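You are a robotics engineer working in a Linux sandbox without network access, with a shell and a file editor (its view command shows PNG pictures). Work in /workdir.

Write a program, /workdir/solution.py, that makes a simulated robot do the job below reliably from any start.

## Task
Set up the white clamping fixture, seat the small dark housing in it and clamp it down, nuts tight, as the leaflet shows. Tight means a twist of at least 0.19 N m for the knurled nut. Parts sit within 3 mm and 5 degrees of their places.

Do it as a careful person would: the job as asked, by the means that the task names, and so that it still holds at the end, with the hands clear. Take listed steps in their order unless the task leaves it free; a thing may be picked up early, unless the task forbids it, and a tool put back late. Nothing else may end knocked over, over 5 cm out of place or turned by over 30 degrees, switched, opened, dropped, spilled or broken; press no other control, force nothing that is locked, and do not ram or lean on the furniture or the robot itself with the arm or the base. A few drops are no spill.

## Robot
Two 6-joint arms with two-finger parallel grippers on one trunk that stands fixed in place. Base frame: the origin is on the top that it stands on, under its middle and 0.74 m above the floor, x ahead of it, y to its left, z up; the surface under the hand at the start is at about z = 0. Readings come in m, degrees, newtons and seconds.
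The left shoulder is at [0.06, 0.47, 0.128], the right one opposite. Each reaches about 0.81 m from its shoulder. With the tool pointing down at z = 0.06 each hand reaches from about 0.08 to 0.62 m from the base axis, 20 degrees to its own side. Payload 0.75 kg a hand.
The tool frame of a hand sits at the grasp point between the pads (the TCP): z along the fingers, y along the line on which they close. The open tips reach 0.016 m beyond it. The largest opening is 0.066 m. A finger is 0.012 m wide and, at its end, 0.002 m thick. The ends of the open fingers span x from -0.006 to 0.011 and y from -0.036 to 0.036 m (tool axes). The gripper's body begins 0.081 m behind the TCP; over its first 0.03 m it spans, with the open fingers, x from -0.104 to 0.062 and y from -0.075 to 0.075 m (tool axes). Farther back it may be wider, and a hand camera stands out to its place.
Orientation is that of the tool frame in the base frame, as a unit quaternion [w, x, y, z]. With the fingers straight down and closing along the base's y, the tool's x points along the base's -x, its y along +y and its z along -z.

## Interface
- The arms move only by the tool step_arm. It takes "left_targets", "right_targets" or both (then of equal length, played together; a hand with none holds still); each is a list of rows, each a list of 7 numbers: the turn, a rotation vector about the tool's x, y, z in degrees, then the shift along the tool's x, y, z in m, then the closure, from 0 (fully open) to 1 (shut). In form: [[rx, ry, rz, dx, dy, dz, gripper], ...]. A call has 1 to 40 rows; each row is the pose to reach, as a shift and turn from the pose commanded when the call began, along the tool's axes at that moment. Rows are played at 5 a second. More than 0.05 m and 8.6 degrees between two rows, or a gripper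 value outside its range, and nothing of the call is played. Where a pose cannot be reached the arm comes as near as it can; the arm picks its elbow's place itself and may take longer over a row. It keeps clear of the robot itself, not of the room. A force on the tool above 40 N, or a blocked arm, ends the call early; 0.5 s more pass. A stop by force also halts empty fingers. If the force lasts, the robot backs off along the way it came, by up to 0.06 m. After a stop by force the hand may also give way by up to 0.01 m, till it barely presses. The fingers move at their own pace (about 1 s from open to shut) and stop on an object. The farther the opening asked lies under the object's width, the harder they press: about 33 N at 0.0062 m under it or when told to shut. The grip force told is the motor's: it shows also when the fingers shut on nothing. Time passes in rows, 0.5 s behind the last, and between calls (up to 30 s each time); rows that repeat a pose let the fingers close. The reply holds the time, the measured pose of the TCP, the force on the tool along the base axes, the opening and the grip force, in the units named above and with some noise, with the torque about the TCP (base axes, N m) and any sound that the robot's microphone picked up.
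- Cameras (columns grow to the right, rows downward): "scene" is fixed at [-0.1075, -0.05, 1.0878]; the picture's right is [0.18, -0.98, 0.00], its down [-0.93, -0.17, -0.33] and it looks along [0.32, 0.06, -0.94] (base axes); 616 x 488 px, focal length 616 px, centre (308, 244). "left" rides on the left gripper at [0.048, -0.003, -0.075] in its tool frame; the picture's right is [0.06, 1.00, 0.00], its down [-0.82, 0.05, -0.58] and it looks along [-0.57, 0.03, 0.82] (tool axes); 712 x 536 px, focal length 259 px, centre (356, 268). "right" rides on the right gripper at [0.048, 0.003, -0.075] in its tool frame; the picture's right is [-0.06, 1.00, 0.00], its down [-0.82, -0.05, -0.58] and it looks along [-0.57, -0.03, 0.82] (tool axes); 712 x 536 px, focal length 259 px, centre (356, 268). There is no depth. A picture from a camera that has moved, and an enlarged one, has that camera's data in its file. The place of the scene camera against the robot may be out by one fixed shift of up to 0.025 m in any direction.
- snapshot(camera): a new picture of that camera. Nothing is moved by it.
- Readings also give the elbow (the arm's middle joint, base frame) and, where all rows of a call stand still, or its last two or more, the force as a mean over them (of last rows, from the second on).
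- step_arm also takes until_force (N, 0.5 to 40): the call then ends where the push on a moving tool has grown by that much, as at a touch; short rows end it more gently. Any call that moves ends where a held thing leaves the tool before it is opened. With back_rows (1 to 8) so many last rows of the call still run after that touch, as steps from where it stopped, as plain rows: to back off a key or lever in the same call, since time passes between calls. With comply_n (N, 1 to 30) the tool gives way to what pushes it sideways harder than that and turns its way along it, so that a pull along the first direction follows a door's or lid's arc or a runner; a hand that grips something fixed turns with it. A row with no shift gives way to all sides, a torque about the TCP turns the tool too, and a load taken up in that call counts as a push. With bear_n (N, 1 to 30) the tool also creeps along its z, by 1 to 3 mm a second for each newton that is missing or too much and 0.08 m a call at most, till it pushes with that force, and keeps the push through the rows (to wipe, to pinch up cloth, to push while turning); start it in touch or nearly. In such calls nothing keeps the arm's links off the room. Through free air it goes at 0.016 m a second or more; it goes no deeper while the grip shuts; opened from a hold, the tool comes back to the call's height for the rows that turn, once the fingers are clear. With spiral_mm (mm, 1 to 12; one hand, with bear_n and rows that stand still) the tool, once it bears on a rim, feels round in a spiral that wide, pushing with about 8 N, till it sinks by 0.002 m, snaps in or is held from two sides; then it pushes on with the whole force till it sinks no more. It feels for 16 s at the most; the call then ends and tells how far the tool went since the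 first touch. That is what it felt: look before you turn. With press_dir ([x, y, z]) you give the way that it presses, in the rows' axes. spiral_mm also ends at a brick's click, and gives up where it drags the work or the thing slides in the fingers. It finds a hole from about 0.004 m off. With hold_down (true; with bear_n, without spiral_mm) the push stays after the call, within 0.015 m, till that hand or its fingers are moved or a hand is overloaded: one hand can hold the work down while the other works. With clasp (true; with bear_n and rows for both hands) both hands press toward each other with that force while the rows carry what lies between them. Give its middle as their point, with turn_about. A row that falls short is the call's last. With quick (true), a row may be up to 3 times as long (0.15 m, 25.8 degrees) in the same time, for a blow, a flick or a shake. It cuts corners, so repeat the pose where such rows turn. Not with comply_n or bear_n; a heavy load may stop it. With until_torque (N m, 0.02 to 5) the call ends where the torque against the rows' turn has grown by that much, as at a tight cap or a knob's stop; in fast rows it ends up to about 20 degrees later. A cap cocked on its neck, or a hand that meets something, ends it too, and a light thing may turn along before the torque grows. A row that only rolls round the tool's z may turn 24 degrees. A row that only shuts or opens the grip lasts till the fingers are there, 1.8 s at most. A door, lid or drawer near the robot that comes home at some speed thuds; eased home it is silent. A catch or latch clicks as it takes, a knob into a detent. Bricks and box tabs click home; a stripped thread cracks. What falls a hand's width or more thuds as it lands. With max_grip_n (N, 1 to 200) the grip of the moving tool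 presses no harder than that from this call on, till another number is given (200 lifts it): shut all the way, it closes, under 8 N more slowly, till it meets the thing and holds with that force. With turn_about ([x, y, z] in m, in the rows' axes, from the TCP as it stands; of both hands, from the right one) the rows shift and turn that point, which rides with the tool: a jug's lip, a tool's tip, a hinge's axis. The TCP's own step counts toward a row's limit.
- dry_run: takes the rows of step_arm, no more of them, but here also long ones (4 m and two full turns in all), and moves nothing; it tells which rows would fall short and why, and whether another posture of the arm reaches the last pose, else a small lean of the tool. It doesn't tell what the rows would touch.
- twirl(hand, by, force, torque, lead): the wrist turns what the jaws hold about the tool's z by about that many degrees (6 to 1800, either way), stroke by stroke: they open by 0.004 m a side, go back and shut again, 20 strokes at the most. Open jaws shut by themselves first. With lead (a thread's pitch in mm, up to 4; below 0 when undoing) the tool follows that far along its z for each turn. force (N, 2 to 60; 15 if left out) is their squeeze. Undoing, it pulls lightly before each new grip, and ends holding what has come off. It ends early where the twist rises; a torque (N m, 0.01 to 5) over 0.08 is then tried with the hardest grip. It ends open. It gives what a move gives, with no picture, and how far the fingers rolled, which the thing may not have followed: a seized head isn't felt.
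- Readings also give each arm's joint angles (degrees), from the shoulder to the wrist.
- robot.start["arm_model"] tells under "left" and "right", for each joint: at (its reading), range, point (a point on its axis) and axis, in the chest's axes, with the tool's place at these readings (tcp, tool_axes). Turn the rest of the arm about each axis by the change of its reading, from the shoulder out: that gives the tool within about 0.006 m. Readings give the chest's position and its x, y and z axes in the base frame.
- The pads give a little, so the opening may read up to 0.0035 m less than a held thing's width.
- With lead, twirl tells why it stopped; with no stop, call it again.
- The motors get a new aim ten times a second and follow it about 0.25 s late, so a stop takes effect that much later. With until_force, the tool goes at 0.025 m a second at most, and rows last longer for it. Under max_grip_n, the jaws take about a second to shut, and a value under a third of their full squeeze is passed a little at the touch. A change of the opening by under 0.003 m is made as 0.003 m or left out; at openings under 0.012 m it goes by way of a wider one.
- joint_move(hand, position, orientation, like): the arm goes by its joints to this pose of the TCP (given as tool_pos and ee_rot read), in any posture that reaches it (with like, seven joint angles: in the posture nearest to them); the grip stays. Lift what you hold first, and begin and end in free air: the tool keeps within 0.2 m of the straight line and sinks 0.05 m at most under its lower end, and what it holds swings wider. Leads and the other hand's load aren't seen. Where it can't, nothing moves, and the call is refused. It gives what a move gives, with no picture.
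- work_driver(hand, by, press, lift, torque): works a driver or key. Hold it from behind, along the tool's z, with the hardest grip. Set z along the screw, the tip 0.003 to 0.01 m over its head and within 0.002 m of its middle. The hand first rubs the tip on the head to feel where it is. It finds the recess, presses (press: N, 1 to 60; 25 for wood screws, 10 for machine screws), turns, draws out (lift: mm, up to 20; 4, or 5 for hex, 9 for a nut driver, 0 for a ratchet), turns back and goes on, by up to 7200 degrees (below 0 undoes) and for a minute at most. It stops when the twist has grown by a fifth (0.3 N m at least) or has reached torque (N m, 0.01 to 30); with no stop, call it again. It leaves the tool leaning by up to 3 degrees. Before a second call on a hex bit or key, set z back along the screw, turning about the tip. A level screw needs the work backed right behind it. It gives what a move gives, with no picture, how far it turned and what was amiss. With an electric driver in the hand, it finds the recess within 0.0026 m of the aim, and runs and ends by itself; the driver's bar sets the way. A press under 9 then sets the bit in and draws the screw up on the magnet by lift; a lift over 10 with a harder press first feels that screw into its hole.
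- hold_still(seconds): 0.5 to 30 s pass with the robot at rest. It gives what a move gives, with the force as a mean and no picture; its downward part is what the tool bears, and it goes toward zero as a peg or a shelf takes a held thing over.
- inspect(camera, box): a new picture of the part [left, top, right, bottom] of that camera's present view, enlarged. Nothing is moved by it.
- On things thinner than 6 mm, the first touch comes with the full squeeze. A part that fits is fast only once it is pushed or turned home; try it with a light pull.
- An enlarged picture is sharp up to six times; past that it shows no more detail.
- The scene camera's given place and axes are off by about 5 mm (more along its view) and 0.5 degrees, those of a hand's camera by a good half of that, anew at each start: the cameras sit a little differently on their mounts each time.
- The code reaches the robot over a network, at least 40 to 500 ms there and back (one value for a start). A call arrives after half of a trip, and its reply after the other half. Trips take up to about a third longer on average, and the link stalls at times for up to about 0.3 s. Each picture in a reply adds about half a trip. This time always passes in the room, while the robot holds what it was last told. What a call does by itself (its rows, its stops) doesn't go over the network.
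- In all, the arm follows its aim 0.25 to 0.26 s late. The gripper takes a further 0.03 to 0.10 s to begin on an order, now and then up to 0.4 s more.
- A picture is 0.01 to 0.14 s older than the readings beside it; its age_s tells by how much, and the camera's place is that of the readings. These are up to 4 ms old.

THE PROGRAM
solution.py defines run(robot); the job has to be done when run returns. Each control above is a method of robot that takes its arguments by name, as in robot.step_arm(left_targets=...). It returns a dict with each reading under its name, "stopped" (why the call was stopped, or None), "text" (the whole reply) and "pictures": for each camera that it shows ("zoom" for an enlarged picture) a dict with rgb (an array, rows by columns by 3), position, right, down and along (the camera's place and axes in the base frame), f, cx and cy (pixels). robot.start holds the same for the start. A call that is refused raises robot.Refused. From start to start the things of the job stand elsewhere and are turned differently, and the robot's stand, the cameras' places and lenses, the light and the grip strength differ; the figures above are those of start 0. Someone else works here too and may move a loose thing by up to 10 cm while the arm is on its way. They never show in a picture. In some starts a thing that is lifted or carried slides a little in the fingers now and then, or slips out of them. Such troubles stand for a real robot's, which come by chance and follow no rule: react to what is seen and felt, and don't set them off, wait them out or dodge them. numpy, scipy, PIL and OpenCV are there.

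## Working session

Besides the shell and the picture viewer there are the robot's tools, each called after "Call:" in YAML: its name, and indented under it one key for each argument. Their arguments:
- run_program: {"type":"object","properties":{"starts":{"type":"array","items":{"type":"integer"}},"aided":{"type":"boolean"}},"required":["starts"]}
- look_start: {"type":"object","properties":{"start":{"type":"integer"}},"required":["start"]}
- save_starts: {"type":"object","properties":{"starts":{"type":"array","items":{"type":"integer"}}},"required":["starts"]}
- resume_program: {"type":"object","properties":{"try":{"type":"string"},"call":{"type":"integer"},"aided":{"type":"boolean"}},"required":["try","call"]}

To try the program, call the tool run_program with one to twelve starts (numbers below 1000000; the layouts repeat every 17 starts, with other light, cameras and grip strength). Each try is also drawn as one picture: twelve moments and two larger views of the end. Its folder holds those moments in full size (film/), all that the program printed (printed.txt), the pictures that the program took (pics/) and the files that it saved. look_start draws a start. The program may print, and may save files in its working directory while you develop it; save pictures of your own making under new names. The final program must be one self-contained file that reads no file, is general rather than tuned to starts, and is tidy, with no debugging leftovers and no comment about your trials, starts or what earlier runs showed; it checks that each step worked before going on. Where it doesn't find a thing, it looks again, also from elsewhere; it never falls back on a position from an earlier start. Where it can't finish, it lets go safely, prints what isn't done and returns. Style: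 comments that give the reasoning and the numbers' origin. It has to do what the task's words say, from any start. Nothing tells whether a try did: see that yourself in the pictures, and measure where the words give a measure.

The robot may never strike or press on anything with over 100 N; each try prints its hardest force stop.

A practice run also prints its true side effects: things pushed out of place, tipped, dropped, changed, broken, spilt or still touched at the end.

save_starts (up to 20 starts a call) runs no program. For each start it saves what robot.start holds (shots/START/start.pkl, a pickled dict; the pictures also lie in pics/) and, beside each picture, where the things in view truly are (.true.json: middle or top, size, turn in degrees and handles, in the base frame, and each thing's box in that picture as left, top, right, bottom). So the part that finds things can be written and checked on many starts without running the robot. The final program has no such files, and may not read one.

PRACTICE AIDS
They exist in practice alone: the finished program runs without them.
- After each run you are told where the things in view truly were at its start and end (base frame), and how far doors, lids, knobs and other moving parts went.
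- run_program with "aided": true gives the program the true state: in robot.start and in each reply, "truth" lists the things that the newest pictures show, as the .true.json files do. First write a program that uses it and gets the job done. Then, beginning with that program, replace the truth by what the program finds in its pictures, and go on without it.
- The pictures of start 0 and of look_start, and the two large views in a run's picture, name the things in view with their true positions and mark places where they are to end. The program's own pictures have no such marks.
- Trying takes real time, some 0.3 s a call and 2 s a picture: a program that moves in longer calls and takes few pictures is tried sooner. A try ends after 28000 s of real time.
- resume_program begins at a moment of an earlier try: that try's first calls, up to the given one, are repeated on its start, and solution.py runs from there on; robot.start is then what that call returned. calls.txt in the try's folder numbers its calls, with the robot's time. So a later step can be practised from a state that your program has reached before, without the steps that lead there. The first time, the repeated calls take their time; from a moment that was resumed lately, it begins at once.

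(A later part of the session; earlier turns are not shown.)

```bash
cd /workdir; cat src/h_plan.py src/i_job.py
```

```text
# ---------------------------------------------------------------- choosing hand, grip and posture
# Every choice gets a cost: about 1 for something awkward, infinite for what can't be done.

LEANS = np.array([0, 3, 6, 9, 13, 18, 24, 30, 37, 44, -3, -6, -9, -13, -18, -24, -30, -37, -44]) * DEG
TIP_CORNERS = np.array([(-1.5, 0, 16), (8.5, 0, 16)]) * MM
LOOK_BACK = 0.045  # the hand looks at a part from this far behind its grip
RELAY = 2.5  # the cost of putting a part down on the mat to take it anew


def grips(kind):
    """The ways to hold a part, as poses of the tool in its frame. The tool may lean about the fingers' line."""
    leans = LEANS[np.abs(LEANS) < 10 * DEG] if kind is HOUSING else LEANS
    R = pointing_down(0, leans)
    corners = R @ TIP_CORNERS.T
    lower = TIP_CORNERS[corners[:, 2].argmin(1)]
    # A nut has to sit on the axis that the wrist spins about. A far leaning finger grips with its lower corner.
    middle = np.array([0 if kind is NUT else 2.5, 0, 16]) * MM
    touch = (R @ (middle + 0.6 * np.clip(np.abs(leans) / (20 * DEG) - 0.5, 0, 1)[:, None] * (lower - middle))[..., None])[..., 0]
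    poses = pose(R, np.c_[-touch[:, :2], kind.tips - corners[:, 2].min(1)])
    if kind is HOUSING:
        # It is wider than the hand opens, so it is taken by its wall, where the fingers' line passes over its middle.
        sites = [pose(rot(Z, (yaw + turn) * DEG), np.r_[site, 0] * MM)
                 for site, yaw in (((16.5, 37.7), -25.3), ((16.5, -38), 26.5)) for turn in (0, 180)]
        return np.concatenate([site @ poses for site in sites])
    return poses


def slant(tools):
    """How far the fingers are from pointing straight down."""
    return np.pi - tilt(tools)


def effort(arm, relief, tools, shifts, gap):
    """The cost of each tool pose, and of the same poses shifted: for joints near their ends and for little room."""
    q = arm.solve(np.stack([shifted(tools, shift) for shift in shifts], -3))
    ease = arm.ease(q).min(-1)
    cost = np.where(ease < 0, np.inf, 2 * (1 - np.minimum(ease, 1)) ** 2)
    able = np.isfinite(cost)
    if able.any():
        room = relief.room(arm, q[able].reshape(-1, 6), gap).reshape(-1, len(shifts)).min(1)
        cost[able] += np.where(room < 0, np.inf, np.interp(room, Relief.MARGINS, (3, 1.5, 0.7, 0.3, 0.1, 0)))
    return cost + 0.1 * np.abs(q[..., 0, 5] - arm.joints()[5])


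def picks(arm, relief, part):
    """Tool poses that grip the part, and their costs: a row for each of its grips."""
    kind, T, roll = part.kind, part.T, 0
    if tilt(T) > 14 * DEG:
        # A strap that leans far or lies on its side is taken across its width as seen from above.
        roll = np.arctan2(T[2, 1], T[2, 2])
        corners = apply(T, kind.shape.corners)
        T = pose(rot(Z, heading(T)), np.r_[(corners.min(0) + corners.max(0))[:2] / 2, corners[:, 2].min()])
    ways, extra = [pose()], [0]
    if kind in STRAPS:
        # Rolling the hand sideways helps with its reach, and gets a finger under a leaning strap.
        best = 0 if abs(roll) > 60 * DEG else np.clip(0.6 * roll, -20 * DEG, 20 * DEG)
        choices = list(itertools.product(np.array([0, 7, -7, 14, -14, 21, -21]) * DEG, (0, 2.5 * MM)))
        ways = [raised(turned(pose(), rot(X, angle), kind.tips * Z), lift + (kind.width / 2 + 3 * MM) * abs(np.sin(angle)))
                for angle, lift in choices]
        extra = [((angle - best) / (12 * DEG)) ** 2 + lift / (2 * MM) for angle, lift in choices]
    tools = T @ (np.array(ways)[:, None] @ kind.turns).reshape(-1, 4, 4) @ grips(kind)[:, None]
    cost = effort(arm, relief, tools, (0, -LOOK_BACK * tools[..., :3, 2]), kind.gap)
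    return tools, cost + np.repeat(extra, len(kind.turns)) + (slant(tools) / (30 * DEG)) ** 2


def placings(arm, relief, seat, fixture, held):
    """Tool poses that have the part in its seat, and their costs: a row for each way that it may lie in the hand."""
    kind = seat.kind
    tools = fixture @ seat.T @ kind.turns @ inverse(held)[:, None]
    cost = effort(arm, relief, tools, np.outer(np.linspace(seat.release, seat.hover, 3), Z), min(kind.width + 8 * MM, arm.OPENING))
    # The wrist turns a nut about the tool's axis, so that has to be near the stud's.
    sideways = np.abs(tools[..., 2, 1]) / np.sin(8 * DEG)
    return tools, cost + (slant(tools) / ((6 if kind is NUT else 18) * DEG)) ** 2 + sideways ** 2


def cheapest(tools, cost):
    index = np.unravel_index(cost.argmin(), cost.shape)
    return tools[index], cost[index]


def choose(bench, seat):
    """The arm and the part for a seat, what each of its grips costs later on, and which arm seats such a part best."""
    relief, held = Relief(bench.things()), inverse(grips(seat.kind))
    later = {arm: placings(arm, relief, seat, bench.fixture, held)[1].min(1) for arm in bench.arms}
    seater = min(bench.arms, key=lambda arm: later[arm].min())
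    options = []
    for part in bench.spare(seat.kind):
        relief = Relief(bench.things(without=part))
        for arm in bench.arms:
            onward = np.minimum(later[arm], later[seater].min() + RELAY)
            options.append(((picks(arm, relief, part)[1].min(1) + onward).min() + part.failures, arm, part, onward))
    cost, arm, part, onward = min(options, key=lambda option: option[0], default=(np.inf,) * 4)
    if not np.isfinite(cost):
        raise Trouble(f'no way to bring a {seat.kind.name} to its place')
    return arm, part, onward, seater, later[seater].min() + RELAY


def resting_place(bench, arm, taker):
    """A tool pose that stands the held part on free mat, where the taker can get at it from straight above."""
    part, relief = arm.part, Relief(bench.things())
    kind = part.kind
    spots = box(np.arange(0.1, 0.5, 0.01), np.arange(-0.42, 0.43, 0.01), [0])
    free = cv2.distanceTransform((relief.maps[0] == 0).astype(np.uint8), cv2.DIST_L2, 5) * relief.CELL
    free = free[tuple(relief.cells(spots).T)] - kind.size / 2
    cost = np.where(free < 0.008, np.inf, np.clip(1 - free / 0.04, 0, 1) ** 2 * 3) + length(spots - place(part.T))
    for hand, weight in ((arm, 1), (taker, 3)):
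        outward = np.arctan2(*(spots - hand.shoulder)[:, 1::-1].T)
        cost += weight * np.clip(1.5 - hand.ease(hand.solve(pose(pointing_down(outward), spots + 0.06 * Z))), 0, None) ** 2
    chosen = []
    while len(chosen) < 8 and np.isfinite(cost.min()):
        chosen.append((spots[cost.argmin()], cost.min()))
        cost[length(spots - chosen[-1][0]) < 0.025] = np.inf
    # A strap that lies rolled in the hand needn't be set down level: from up to 50 degrees it falls flat.
    rolls = np.array([0, 15, -15, 30, -30, 42, -42, 50, -50] if kind in STRAPS else [0]) * DEG
    tools = pose(rot(Z, np.arange(0, 360, 15) * DEG) @ rot(X, rolls)[:, None]) @ inverse(part.held)
    lowest = np.vstack([apply(part.held, kind.shape.corners), *[TIP_CORNERS + k * arm.gap / 2 * Y for k in (1, -1)]])
    tools = raised(tools, -apply(tools, lowest)[..., 2].min(-1))
    extra = (rolls[:, None] / (25 * DEG)) ** 2 + (tools[..., 2, 1] / np.sin(25 * DEG)) ** 2
    options = []
    for spot, cost in chosen:
        there = shifted(tools, spot)
        options.append(cheapest(there, cost + extra + effort(arm, relief, there, (0, 0.03 * Z), kind.gap - 4 * MM)))
    T, cost = min(options, key=lambda option: option[1], default=(None, np.inf))
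    if not np.isfinite(cost):
        raise Trouble(f'no place to put the {kind.name} down')
    return T


def viewpoint(bench, point, distance):
    """An arm, and a pose from which its camera has the point just in front of the fingertips."""
    relief = Relief(bench.things())
    tools = shifted(WASHER.turns @ grips(WASHER)[:, None] @ pose(p=-distance * Z), point)
    options = [(arm, *cheapest(tools, effort(arm, relief, tools, [0], 0.066) + (slant(tools) / (20 * DEG)) ** 2)) for arm in bench.arms]
    arm, T, cost = min(options, key=lambda option: option[2])
    return (arm, T) if np.isfinite(cost) else (None, None)


# ---------------------------------------------------------------- the job

class Job:
    def __init__(self, robot):
        self.link = Link(robot)
        self.bench = Bench(self.link)
        self.parked = set()
        self.open_seats = list(SEATS)

    # -- moving

    def checked(self, arm, stopped):
        """Raises Trouble if a move was cut short or the part in the hand is gone."""
        if arm.part is not None and (arm.gap < 0.3 * min(arm.part.kind.width, 0.012) or 'left the' in (stopped or '')):
            part, arm.part = arm.part, None
            self.bench.loose.remove(part)
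            self.lost_near = place(arm.tool()) * (1, 1, 0)
            raise Trouble(f'the {part.kind.name} slipped out of the hand ({stopped})')
        if stopped:
            raise Trouble(f'the {arm.side} arm stopped: {stopped}')

    def line(self, arm, T, step=0.02, **options):
        self.checked(arm, arm.line(T, step, **options))

    def travel(self, arm, T, gap=None):
        """Takes the tool to a pose by a free way. Only one arm is out at a time; the other waits beside its foot."""
        for other in self.bench.arms:
            if other is not arm and self.parked:
                self.park(other)
        self.parked.discard(arm)
        arm.renew_aim()
        self.checked(arm, arm.follow(Relief(self.bench.things()).route(arm, arm.within(arm.solve(T))), gap=gap))

    def park(self, arm):
        if arm not in self.parked:
            arm.renew_aim()
            T = pose(pointing_down(arm.outward * 10 * DEG), (0.28, arm.outward * 0.52, 0.28))
            self.checked(arm, arm.follow(Relief(self.bench.things()).route(arm, arm.solve(T))))
            self.parked.add(arm)

    # -- getting to know the bench

    def get_ready(self):
        bench = self.bench
        for arm in bench.arms:
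            self.park(arm)
            bench.measure_fingers(arm)
        view = bench.overview()
        fit = find_fixture(view)
        if fit.support < 0.55:
            raise Trouble('the fixture is not to be seen')
        bench.fixture = pose(rot(Z, heading(fit.T)), place(fit.T) * (1, 1, 0))
        view.T = bench.scene_pose = bench.fixture @ inverse(fit.T) @ view.T
        leaflet = find_leaflet(view, bench.fixture)
        if leaflet.support > 0.6:
            bench.leaflet = inverse(bench.fixture) @ leaflet.T
        for arm in bench.arms:
            self.calibrate(arm)
        self.search(KINDS)

    def calibrate(self, arm):
        """Looks at the fixture from six quite different postures, and learns from that where the hand truly is."""
        bench, good = self.bench, 0
        # Turn of the waist from the fixture, how far short of it and how high the wrist is, and the camera's yaw.
        for side, short, height, yaw in ((0, 0.04, 0.5, 0), (-16, 0.03, 0.43, 10), (0, 0.2, 0.4, -50),
                                         (16, 0.02, 0.44, -90), (-6, 0.03, 0.43, -160), (4, 0.02, 0.46, 45)):
            middle = apply(bench.fixture, 0.05 * Z)
            way = (middle - arm.shoulder) * (1, 1, 0)
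            radius = min(length(way), np.sqrt(0.6 ** 2 - (height - arm.shoulder[2]) ** 2)) - short
            wrist = (arm.shoulder + radius * rot(Z, side * arm.outward * DEG) @ unit(way)) * (1, 1, 0) + height * Z
            R = pointing(middle - wrist, heading(bench.fixture) + yaw * arm.outward * DEG)
            T = pose(R, wrist + arm.HAND * R[:, 2])
            if Relief(bench.things()).room(arm, arm.within(arm.solve(T))[None], arm.gap)[0] < 0.015:
                continue
            self.travel(arm, T)
            view = bench.look(arm)
            fit = bench.fit_fixture(view, [3 * DEG] * 3 + [0.02] * 3, (24, 16, 12, 8, 5, 3, 2))
            if fit.support < 0.65 or not good:
                fit = max(fit, find_fixture(view, bench.fixture), key=lambda fit: fit.support)
            if fit.support > 0.6 and fit.points > 150:
                bench.sight(arm, view, fit)
                bench.calibrate()
                good += 1
        if good < 3:
            raise Trouble(f'the {arm.side} hand does not see the fixture')

    def search(self, kinds, near=None):
        """Looks for the missing parts of these kinds: with the scene camera, then with the hands from place to place."""
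        bench = self.bench
        for arm in bench.arms:
            self.park(arm)
        for point in box((0.12, 0.42), (-0.42, -0.14, 0.14, 0.42), [0]):
            bench.take_stock(bench.overview(point, 0.42), kinds)
        # First where the robot's head, the studs and the housing hide most from the scene camera.
        places = np.vstack([box([0.1], (0.12, -0.12), [0]), apply(bench.fixture, box([0.11], (0.1, -0.2), [0])),
                            box((0.2, 0.42), (0.35, -0.35, 0.1, -0.1, 0.5, -0.5), [0]), box([0.03], (0.28, -0.28), [0])])
        if near is not None:
            places = np.vstack([near, places[length(places - near).argsort()]])
        for point in places:
            if not bench.lacking(kinds):
                break
            arm, T = viewpoint(bench, point, 0.19)
            if arm is not None:
                self.travel(arm, T, arm.OPENING)
                bench.take_stock(bench.look(arm), bench.lacking(kinds))

    # -- handling a part

    def look_at_load(self, arm, anew=False):
        """Measures how the part lies in the hand; it may have turned as the fingers shut, or slid since."""
        part, tool = arm.part, arm.tool()
        kind, T = part.kind, tool @ part.held
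        view = self.bench.look(arm, apply(T, kind.height * Z), min(1.15 * kind.size + 0.02, 0.17))
        # Between the pads it can turn about the fingers' line and slide along them, and little else.
        grip = apply(tool, TIP - 0.003 * Z)
        freedom = np.block([[axes(tool), np.zeros((3, 3))], [np.cross(axes(tool).T, place(T) - grip).T, axes(tool)]])
        freedom = freedom * np.r_[np.array([4, 6, 3]) * DEG, np.array([3, 0.5, 1.5]) * MM]
        spread = freedom @ freedom.T
        fit = fit_part(view, kind, [T], spread)
        if fit.support < 0.75:
            changes = [(0, turn, 0, shift, 0, 0) for turn, shift in ((1.2, 0), (-1.2, 0), (3, 0), (-3, 0), (0, 1.3), (0, -1.3))]
            guesses = [nudged(T, freedom @ change) for change in np.array(changes)]
            if anew and kind is not HOUSING:
                roll = np.arctan2(part.held[1, 2], -part.held[2, 2])
                guesses += [turned(T, rot(tool[:3, 0], flat - roll), apply(T, kind.height / 2 * Z))
                            for flat in ([0] if abs(roll) < 14 * DEG else [0, roll / 2, np.sign(roll) * np.pi / 2])]
            fit = max(fit, fit_part(view, kind, guesses, spread), key=lambda fit: fit.support)
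        note('load', kind=kind.name, before=part.held, after=inverse(tool) @ fit.T, support=fit.support, gap=arm.gap)  # DEV
        if fit.support > 0.35:
            part.held = inverse(tool) @ fit.T
        part.T = tool @ part.held
        return fit.support > 0.35

    def pick(self, arm, part, onward):
        """onward: what each of the part's grips will cost later on."""
        bench, kind = self.bench, part.kind
        for attempt in range(3):
            tools, cost = picks(arm, Relief(bench.things(without=part)), part)
            T, cost = cheapest(tools, cost + onward[:, None])
            if not np.isfinite(cost):
                raise Trouble(f'the {arm.side} hand can not get at the {kind.name}')
            behind = T @ pose(p=-LOOK_BACK * Z)
            move = difference(behind, arm.tool())
            if attempt and length(move[3:]) < 0.015 and length(move[:3]) < 12 * DEG:
                break
            self.travel(arm, behind, arm.OPENING if kind is HOUSING else kind.gap)
            view = bench.look(arm, apply(part.T, kind.height * Z), kind.size + 0.04)
            found = [seen for seen in find_parts(view, kind, bench.ground(), closely=True) if apart(seen.T, part.T) < 0.025]
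            if not found and kind is HOUSING:
                found = [seen for seen in [fit_part(view, kind, [part.T], [0.02, 0.02, 0.1, 0.005, 0.005, 0.004])] if seen.support > 0.6]
            if not found:
                bench.loose.remove(part)
                self.lost_near = place(part.T) * (1, 1, 0)
                raise Trouble(f'the {kind.name} is not where it was seen')
            note('pick', kind=kind.name, before=part.T, after=found[0].T, tool=T)  # DEV
            part.T = found[0].T
        # Stop just over the part, correct, then go down. For a thin part the tips come down on what it lies on.
        over = kind.height - kind.tips + 3 * MM
        self.line(arm, raised(T, over), gap=kind.gap)
        arm.trim(raised(T, over), TIP, 0.7 * MM if kind.round else 1.2 * MM)
        touch = 1.5 * MM if kind.tips < 2 * MM else 0
        self.line(arm, raised(arm.tool(), apply(T, TIP)[2] - apply(arm.tool(), TIP)[2] - touch), 0.008, free=False)
        arm.grip(kind.width - 4 * MM if kind is PAD else 0)
        note('grip', kind=kind.name, want=T, got=arm.tool(), gap=arm.gap, force=arm.read('grasp_force'))  # DEV
        if not 0.3 * min(kind.width, 0.012) < arm.gap < kind.width + 5 * MM or arm.read('grasp_force') < 3:
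            part.failures += 1
            raise Trouble(f'the fingers shut to {arm.gap / MM:.0f} mm on the {kind.name}')
        held = inverse(arm.tool()) @ part.T
        middle = apply(held, kind.height / 2 * Z) if kind is not HOUSING else apply(held, apply(inverse(part.T) @ T, TIP))
        arm.part, part.held = part, shifted(held, -middle[1] * Y)
        self.line(arm, raised(arm.tool(), 0.015), 0.008, free=False)
        self.line(arm, raised(arm.tool(), 0.03 if kind is HOUSING else 0.015))
        self.look_at_load(arm, anew=True)

    def let_go(self, arm, rise):
        """Opens the fingers a little and draws them up."""
        part, arm.part = arm.part, None
        part.T, part.held = arm.tool() @ part.held, None
        arm.grip(min(arm.gap + 9 * MM, arm.OPENING))
        self.line(arm, raised(arm.tool(), rise), free=False)
        return part

    def put_down(self, arm, taker):
        T = resting_place(self.bench, arm, taker)
        self.travel(arm, raised(T, 0.025))
        held = arm.part.held
        self.look_at_load(arm)
        T = T @ held @ inverse(arm.part.held)
        T = raised(T, -min(apply(T @ arm.part.held, arm.part.kind.shape.corners)[:, 2].min(), apply(T, TIP_CORNERS)[:, 2].min()))
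        self.line(arm, raised(T, -0.5 * MM), 0.008, free=False)
        part = self.let_go(arm, 0.03)
        part.T = pose(rot(Z, heading(part.T)), place(part.T) * (1, 1, 0))

    def aim_at(self, arm, seat, fixture):
        """The tool pose, nearest to the present one, that has the held part in its seat."""
        part, goal = arm.part, fixture @ seat.T
        turn = wrap(heading(arm.tool() @ part.held) - heading(goal), 2 * np.pi / len(seat.kind.turns))
        yaw = heading(arm.tool() @ part.held) - heading(goal) - (0 if seat.kind.round else turn)
        return goal @ pose(rot(Z, yaw)) @ inverse(part.held)

    def insert(self, arm, seat, T):
        bench, part, kind = self.bench, arm.part, seat.kind
        self.travel(arm, raised(T, seat.hover))
        for attempt in range(5):
            self.look_at_load(arm)
            view = bench.look(arm)
            view.ignore(kind.shape, part.T)
            fit = bench.fit_fixture(view)
            fixture = fit.T if fit.support > 0.5 else bench.fixture
            T = self.aim_at(arm, seat, fixture)
            note('aim', kind=kind.name, fixture=bench.fixture, local=fit.T, support=fit.support, points=fit.points, T=T)  # DEV
            if length(difference(raised(T, seat.hover), arm.tool())[3:5]) > 4 * MM:
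                self.line(arm, raised(T, seat.hover))
            self.line(arm, raised(T, seat.entry + 4 * MM), 0.008)
            if kind is HOUSING:
                self.look_at_load(arm)
                T = self.aim_at(arm, seat, fixture)
            arm.trim(T, place(part.held), 0.45 * MM)

            def height():
                return (arm.tool() @ part.held)[2, 3] - (fixture @ seat.T)[2, 3]

            inside = max(seat.entry - 9 * MM, seat.release)
            self.line(arm, raised(arm.tool(), inside - height()), 0.004, free=False)
            note('enter', kind=kind.name, short=height() - inside, off=difference(arm.tool() @ part.held, T @ part.held), force=arm.read('contact_force'))  # DEV
            if height() < inside + 3.5 * MM:
                break
            self.line(arm, raised(arm.tool(), seat.hover - height()), free=False)
        else:
            raise Trouble(f'the {kind.name} does not go in')
        if inside > seat.release:
            self.line(arm, raised(T, seat.release), 0.012, free=False)
        note('seated', kind=kind.name, short=height() - seat.release, off=difference(arm.tool() @ part.held, T @ part.held), force=arm.read('contact_force'))  # DEV
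        if kind is NUT:
            checkpoint(self, 'nut')  # DEV
            self.screw(arm, seat)
        self.let_go(arm, min(seat.hover, seat.entry + 0.02) - seat.release + 0.01)
        self.confirm(arm, part, seat)

    def screw(self, arm, seat):
        raise SystemExit

    def confirm(self, arm, part, seat):
        """Checks in a picture that the part is in its seat."""
        bench, kind = self.bench, seat.kind
        arm.grip(arm.OPENING)
        part.T = bench.fixture @ seat.T
        view = bench.look(arm)
        view.ignore(kind.shape, part.T)
        fit = bench.fit_fixture(view)
        if fit.support > 0.6 and fit.points > 100:
            bench.sight(arm, view, fit)
            bench.calibrate()
        goal = bench.fixture @ seat.T
        view = bench.look(arm, apply(goal, kind.height * Z), min(1.15 * kind.size + 0.02, 0.17))
        fit = fit_part(view, kind, [goal], [0.05, 0.05, 0.03, 0.002, 0.002, 0.004])
        error = difference(fit.T, goal)
        note('confirm', kind=kind.name, support=fit.support, error=error, points=fit.points)  # DEV
        bench.loose.remove(part)
        if fit.support < 0.3 or length(error[3:]) > 4 * MM:
            print('unconfirmed', kind.name, round(fit.support, 2), (error / MM).round(1))  # DEV
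        part.T = goal
        bench.placed.append(part)

    def fill(self, seat):
        """Brings one part to its seat, by way of the mat if no single grip does for both ends."""
        bench, kind = self.bench, seat.kind
        for attempt in range(10):
            try:
                if not bench.spare(kind):
                    self.search([kind], self.lost_near)
                arm, part, onward, seater, relay = choose(bench, seat)
                self.pick(arm, part, onward)
                T, cost = cheapest(*placings(arm, Relief(bench.things()), seat, bench.fixture, part.held[None]))
                note('plan', kind=kind.name, side=arm.side, cost=cost, relay=relay, slant=slant(T))  # DEV
                if cost <= relay + 0.5:
                    return self.insert(arm, seat, T)
                self.put_down(arm, seater)
            except Trouble as trouble:
                print(f'Trying again: {trouble}.')
                self.recover()
        raise Trouble(f'the {kind.name} could not be brought to its place')

    def recover(self):
        """Frees the hands after a step has gone wrong."""
        for arm in self.bench.arms:
            if arm not in self.parked:
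                if arm.part is None:
                    arm.grip(min(arm.gap + 0.02, arm.OPENING))
                arm.line(raised(arm.tool(), 0.03), free=False)
                if arm.part is not None:
                    self.put_down(arm, arm)

    def work(self):
        if self.bench.fixture is None:
            self.lost_near = None
            self.get_ready()
            note('stock', parts=[(p.kind.name, p.T, p.score) for p in self.bench.loose], fixture=self.bench.fixture)  # DEV
        while self.open_seats:
            checkpoint(self, 'seat')  # DEV
            self.fill(self.open_seats[0])
            self.open_seats.pop(0)
        for arm in self.bench.arms:
            self.park(arm)


def run(robot):
    job = Job(robot)
    try:
        job.work()
    except Trouble as trouble:
        print(f'Not done: {trouble}.')
```

```bash
cd /workdir; cat dev/harness.py dev/lib.py dev/util.py dev/t11.py tmp/tile.py
```

```text
# ---- dev harness (not part of the final program)
import pickle, time, traceback, io
LOG=[]
def note(kind_,**k): LOG.append(('note:'+kind_,k,{'pictures':{}}))
def _strip(r):
    r=dict(r); P={}
    for c,p in r.get('pictures',{}).items():
        p=dict(p); p['png']=cv2.imencode('.png',np.asarray(p.pop('rgb'))[:,:,::-1],[cv2.IMWRITE_PNG_COMPRESSION,1])[1]; P[c]=p
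    r['pictures']=P; return r
_f=open('log.pk','wb')
def _dump():
    while LOG: pickle.dump(LOG.pop(0),_f)
    _f.flush()
_call=Link.call
NCALL=[0]; FIRST=[True]
def _logged(self,name,**a):
    if FIRST[0]: LOG.append(('start',{},_strip(self.robot.start))); FIRST[0]=False
    r=_call(self,name,**a); NCALL[0]+=1; s=_strip(r); s['n']=NCALL[0]; LOG.append((name,a,s)); _dump(); return r
Link.call=_logged
_print=print
def print(*a,**k): note('print',text=' '.join(map(str,a))); _print(f'[{NCALL[0]}]',*a,**k)
class _P(pickle.Pickler):
    def persistent_id(self,o):
        if isinstance(o,Kind): return ('kind',o.name)
        if isinstance(o,Seat): return ('seat',SEATS.index(o))
        if isinstance(o,Link): return ('link',0)
        if isinstance(o,type) and o.__name__ in ('Job','Bench','Arm','Part'): return ('class',o.__name__)
    def reducer_override(self,o):
        if type(o).__name__ in ('Job','Bench','Arm','Part'): return (object.__new__,(type(o),),o.__dict__)
        return NotImplemented
def checkpoint(job,tag):
    note('checkpoint',tag=tag,n=NCALL[0],left=len(job.open_seats))
    lens=[a.lens for a in job.bench.arms]+[job.bench.scene_lens]
    small=[dict(l,rgb=np.zeros(l['rgb'].shape,np.uint8)) for l in lens]
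    job.bench.arms[0].lens,job.bench.arms[1].lens,job.bench.scene_lens=small
    b=io.BytesIO(); _P(b).dump(job); import zlib; open(f'state_{NCALL[0]}.pz','wb').write(zlib.compress(b.getvalue()))
def restore(robot,path):
    import zlib
    link=Link(robot); NCALL[0]=int(path.split('_')[-1][:-3])
    class U(pickle.Unpickler):
        def persistent_load(self,i):
            return {'kind':lambda:[k for k in KINDS if k.name==i[1]][0],'seat':lambda:SEATS[i[1]],'link':lambda:link,'class':lambda:globals()[i[1]]}[i[0]]()
    job=U(io.BytesIO(zlib.decompress(open(path,'rb').read()))).load()
    if 'left_tool_pos' not in link.state: link.call('hold_still',seconds=.5)
    return job
_run=run
def run(robot):
    t=time.process_time()
    try: _run(robot)
    except SystemExit: pass
    except Exception: print(traceback.format_exc()[-900:])
    note('end',cpu=time.process_time()-t); _dump()
import sys; sys.path.insert(0,'/workdir/dev')
from util import *
import types, glob, json, time
def note(*a,**k): pass
for f in sorted(glob.glob('/workdir/src/*.py')): exec(compile(open(f).read(),f,'exec'))
np.set_printoptions(suppress=True,linewidth=170,precision=3)
def shot(s):
    st=pickle.load(open(f'/workdir/shots/{s}/start.pkl','rb')); T={}
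    for c in ('scene','left','right'):
        for t in json.load(open(f'/workdir/shots/{s}/pics/000_{c}.true.json'))['things']: T[(t['name'],tuple(t['centre']))]=t
    return st,list(T.values())
def draw(v,shape,T,im=None,col=(0,255,0),sp=4):
    im=v.rgb.copy() if im is None else im
    for u in shape.edge_points(v,T,sp)[1]: cv2.circle(im,tuple(np.round(u*16).astype(int)),10,col,-1,cv2.LINE_AA,4)
    return im
def views_of(d):
    """(meta, picture) for every picture that has a view note"""
    L=load(d); out=[]; last=None
    for n,k,r in L:
        if r['pictures'] and n!='start': last=list(r['pictures'].values())[0]; last['truth']=r.get('truth'); last['n']=r.get('n')
        if n=='note:view': out.append((k,last))
    st=L[0][2]
    for p in st['pictures'].values(): img(p)
    return L,st,out
def mkview(B,k,p):
    img(p); v=View(p,k['T'],B.mats[k['side']])
    if k['side']!='scene': v.ignore(finger_shape(k['gap']),k['tool'],1.2*MM/.1*v.f)
    return v
TRUTH={'locating cup':CUP,'nose pad':PAD,'small axle housing':HOUSING,'brass packing piece':PACKING,'vee saddle':SADDLE,'clamp bar':BAR,'thick washer':WASHER,'knurled nut':NUT}
def true_pose(t):
    k=TRUTH[t['name']]; yaw=t['yaw']+(90 if k in (PACKING,SADDLE,BAR) else 0)
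    return pose(rot(Z,yaw*DEG),np.array(t['centre'])-[0,0,k.height/2])
def anchored(run,s):
    """views of a stage-1 run with cameras anchored at the true fixture"""
    import os
    c=f'/workdir/tmp/anch_{run}_{s}.pkl'
    L,st,V=views_of(f'{run}_start{s}'); B=Bench(Link(types.SimpleNamespace(start=st))); tr=shot(s%17)[1]
    F=pose(p=np.array([t for t in tr if t['name']=='nose pad'][0]['centre'])*[1,1,0]+[-.08,-.257,0]); B.fixture=F
    vs=[mkview(B,*x) for x in V[2:]]
    if os.path.exists(c): Ts=pickle.load(open(c,'rb'))
    else:
        T=F@inverse(find_fixture(vs[0],F).T)@vs[0].T
        for v in vs[:10]: v.T=T
        f=fit_shape(FIXTURE,vs[1:10],F,[.02]*6,(8,5,3,2)); T=F@inverse(f.T)@T
        Ts=[T]*10+[F@inverse(find_fixture(v,F).T)@v.T for v in vs[10:]]; pickle.dump(Ts,open(c,'wb'))
    for v,T in zip(vs,Ts): v.T=T
    return B,vs,tr
import pickle, cv2, numpy as np, glob
def load(d):
    L=pickle.load(open(f'/workdir/runs/{d}/log.pkl','rb')); return L
def img(p):
    if 'rgb' not in p: p['rgb']=cv2.imdecode(p['png'],1)[:,:,::-1].copy()
    return p['rgb']
def pics(L):
    out=[]; st=None
    for i,(n,k,r) in enumerate(L):
        if 'left_tool_pos' in r: st=r
        for c,p in r['pictures'].items():
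            p['cam']=k.get('camera',c); p['i']=i; p['st']=st; p['zoom']=c=='zoom'; out.append(p)
    return out
def tile(ims,cols,out,scale=1,labels=None):
    h=max(i.shape[0] for i in ims); w=max(i.shape[1] for i in ims); T=[]
    for j,i in enumerate(ims):
        if i.ndim==2: i=np.dstack([i]*3)
        t=np.zeros((h,w,3),np.uint8); t[:i.shape[0],:i.shape[1]]=i[:,:,::-1]
        if scale!=1: t=cv2.resize(t,None,fx=scale,fy=scale,interpolation=cv2.INTER_AREA if scale<1 else cv2.INTER_CUBIC)
        if labels: cv2.putText(t,str(labels[j]),(4,14),0,0.45,(0,255,255),1)
        T.append(t)
    while len(T)%cols: T.append(T[0]*0)
    cv2.imwrite(out,np.vstack([np.hstack(T[i:i+cols]) for i in range(0,len(T),cols)]))
def load(d):
    import os
    if os.path.exists(f'/workdir/runs/{d}/log.pkl'): return pickle.load(open(f'/workdir/runs/{d}/log.pkl','rb'))
    L=[]
    with open(f'/workdir/runs/{d}/log.pk','rb') as f:
        while True:
            try: L.append(pickle.load(f))
            except (EOFError,pickle.UnpicklingError): return L
from lib import *
# offline: stock from logged scene tiles, and plans from the truth
for s in map(int,sys.argv[1:]):
    B,vs,tr=anchored('010',s); B.leaflet=inverse(B.fixture)@find_leaflet(vs[0],B.fixture).T; t0=time.time()
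    for v in vs[1:10]: B.take_stock(v,KINDS)
    out=[]
    for k in KINDS:
        ts=[true_pose(t) for t in tr if TRUTH[t['name']] is k]
        out.append(k.name.split()[-1]+' '+' '.join(f'{min(apart(p.T,T) for T in ts)/MM:.0f}({p.score:.2f})' for p in sorted(B.loose,key=lambda p:-p.score) if p.kind is k))
    print(s,round(time.time()-t0,1),'lack',[k.name for k in B.lacking(KINDS)],' | '.join(out))
import sys, cv2, numpy as np
# tile.py out cols scale files...
out,cols,scale=sys.argv[1],int(sys.argv[2]),float(sys.argv[3])
ims=[cv2.imread(f) for f in sys.argv[4:]]
h=max(i.shape[0] for i in ims); w=max(i.shape[1] for i in ims)
T=[]
for f,i in zip(sys.argv[4:],ims):
    t=np.zeros((h,w,3),np.uint8); t[:i.shape[0],:i.shape[1]]=i
    t=cv2.resize(t,None,fx=scale,fy=scale,interpolation=cv2.INTER_AREA if scale<1 else cv2.INTER_CUBIC)
    cv2.putText(t,f.split('/')[-1][:-4],(4,14),0,0.45,(0,255,255),1)
    T.append(t)
while len(T)%cols: T.append(T[0]*0)
cv2.imwrite(out,np.vstack([np.hstack(T[i:i+cols]) for i in range(0,len(T),cols)]))
```

View /workdir/start0/pics/000_scene.png

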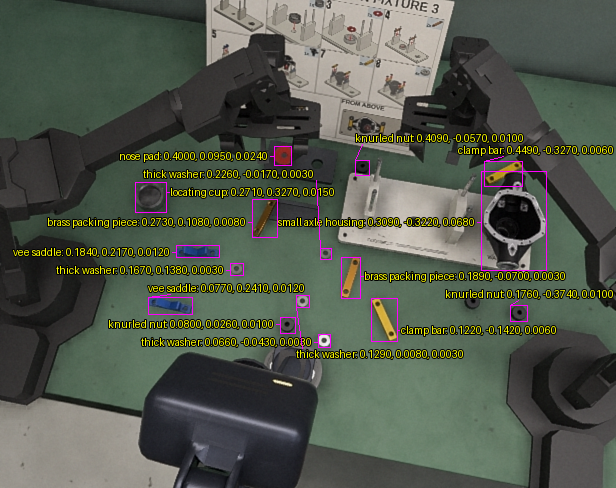

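```bash
cd /workdir; ls tmp | head -80; ls pics; sed -i 's/^def note(\*a,\*\*k): pass/def note(*a,**k): pass\ndef checkpoint(*a,**k): pass/' dev/lib.py; cat shots/0/pics/000_scene.true.json | head -c 2500
```

```text
C.pkl
G.pkl
K.pkl
V.pk
a.png
anch_010_0.pkl
anch_010_10.pkl
anch_010_11.pkl
anch_010_12.pkl
anch_010_13.pkl
anch_010_2.pkl
anch_010_5.pkl
anch_010_8.pkl
b.png
cr.pkl
h.pk
log.pk
m0.png
m1.png
m2.png
mont.py
rows.pkl
tile.py
{"time_s": 0.0, "things": [{"name": "locating cup", "centre": [0.271, 0.327, 0.015], "size": [0.054, 0.054, 0.029], "yaw": 95.0, "tilt": 0, "foot_top_z": [0.0, 0.029], "box": [135, 182, 166, 212]}, {"name": "nose pad", "centre": [0.4, 0.095, 0.024], "size": [0.039, 0.039, 0.003], "yaw": -90.0, "tilt": 0, "foot_top_z": [0.022, 0.025], "box": [274, 146, 291, 165]}, {"name": "small axle housing", "centre": [0.309, -0.322, 0.068], "size": [0.168, 0.102, 0.12], "yaw": 0.0, "tilt": 0, "foot_top_z": [0.008, 0.128], "box": [481, 171, 546, 270]}, {"name": "brass packing piece", "centre": [0.189, -0.07, 0.003], "size": [0.014, 0.078, 0.006], "yaw": -98.0, "tilt": 0, "foot_top_z": [0.0, 0.006], "box": [341, 257, 360, 298]}, {"name": "vee saddle", "centre": [0.077, 0.241, 0.012], "size": [0.014, 0.078, 0.024], "yaw": 179.0, "tilt": 0, "foot_top_z": [0.0, 0.024], "box": [148, 297, 192, 314]}, {"name": "clamp bar", "centre": [0.449, -0.327, 0.006], "size": [0.014, 0.078, 0.012], "yaw": 39.0, "tilt": 0, "foot_top_z": [0.0, 0.012], "box": [484, 161, 522, 186]}, {"name": "brass packing piece", "centre": [0.273, 0.108, 0.008], "size": [0.014, 0.078, 0.006], "yaw": -107.0, "tilt": 19, "foot_top_z": [0.0, 0.017], "box": [252, 199, 277, 237]}, {"name": "vee saddle", "centre": [0.184, 0.217, 0.012], "size": [0.014, 0.078, 0.024], "yaw": 9.0, "tilt": 0, "foot_top_z":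 [0.0, 0.024], "box": [176, 245, 219, 257]}, {"name": "clamp bar", "centre": [0.122, -0.142, 0.006], "size": [0.014, 0.078, 0.012], "yaw": -57.0, "tilt": 0, "foot_top_z": [0.0, 0.012], "box": [371, 298, 397, 341]}, {"name": "thick washer", "centre": [0.066, -0.043, 0.003], "size": [0.022, 0.022, 0.005], "yaw": -148.0, "tilt": 0, "foot_top_z": [0.0, 0.005], "box": [318, 334, 330, 347]}, {"name": "thick washer", "centre": [0.167, 0.138, 0.003], "size": [0.022, 0.022, 0.005], "yaw": -97.0, "tilt": 0, "foot_top_z": [0.0, 0.005], "box": [230, 263, 243, 275]}, {"name": "thick washer", "centre": [0.226, -0.017, 0.003], "size": [0.022, 0.022, 0.005], "yaw": -70.0, "tilt": 0, "foot_top_z": [0.0, 0.005], "box": [320, 248, 331, 259]}, {"name": "thick washer", "centre": [0.129, 0.008, 0.003], "size": [0.022, 0.022, 0.005], "yaw": -179.0, "tilt": 0, "foot_top_z": [0.0, 0.005], "box": [296, 295, 309, 307]}, {"name": "knurled nut", "centre": [0.409, -0.057, 0.01], "size": [0.026, 0.026, 0.019], "yaw": 175.0, "tilt": 0, "foot_top_z": [0.0, 0.019], "box": [355, 160, 369, 175]}, {"name": "knurled nut", "centre": [0.08, 0.026, 0.01], "
```

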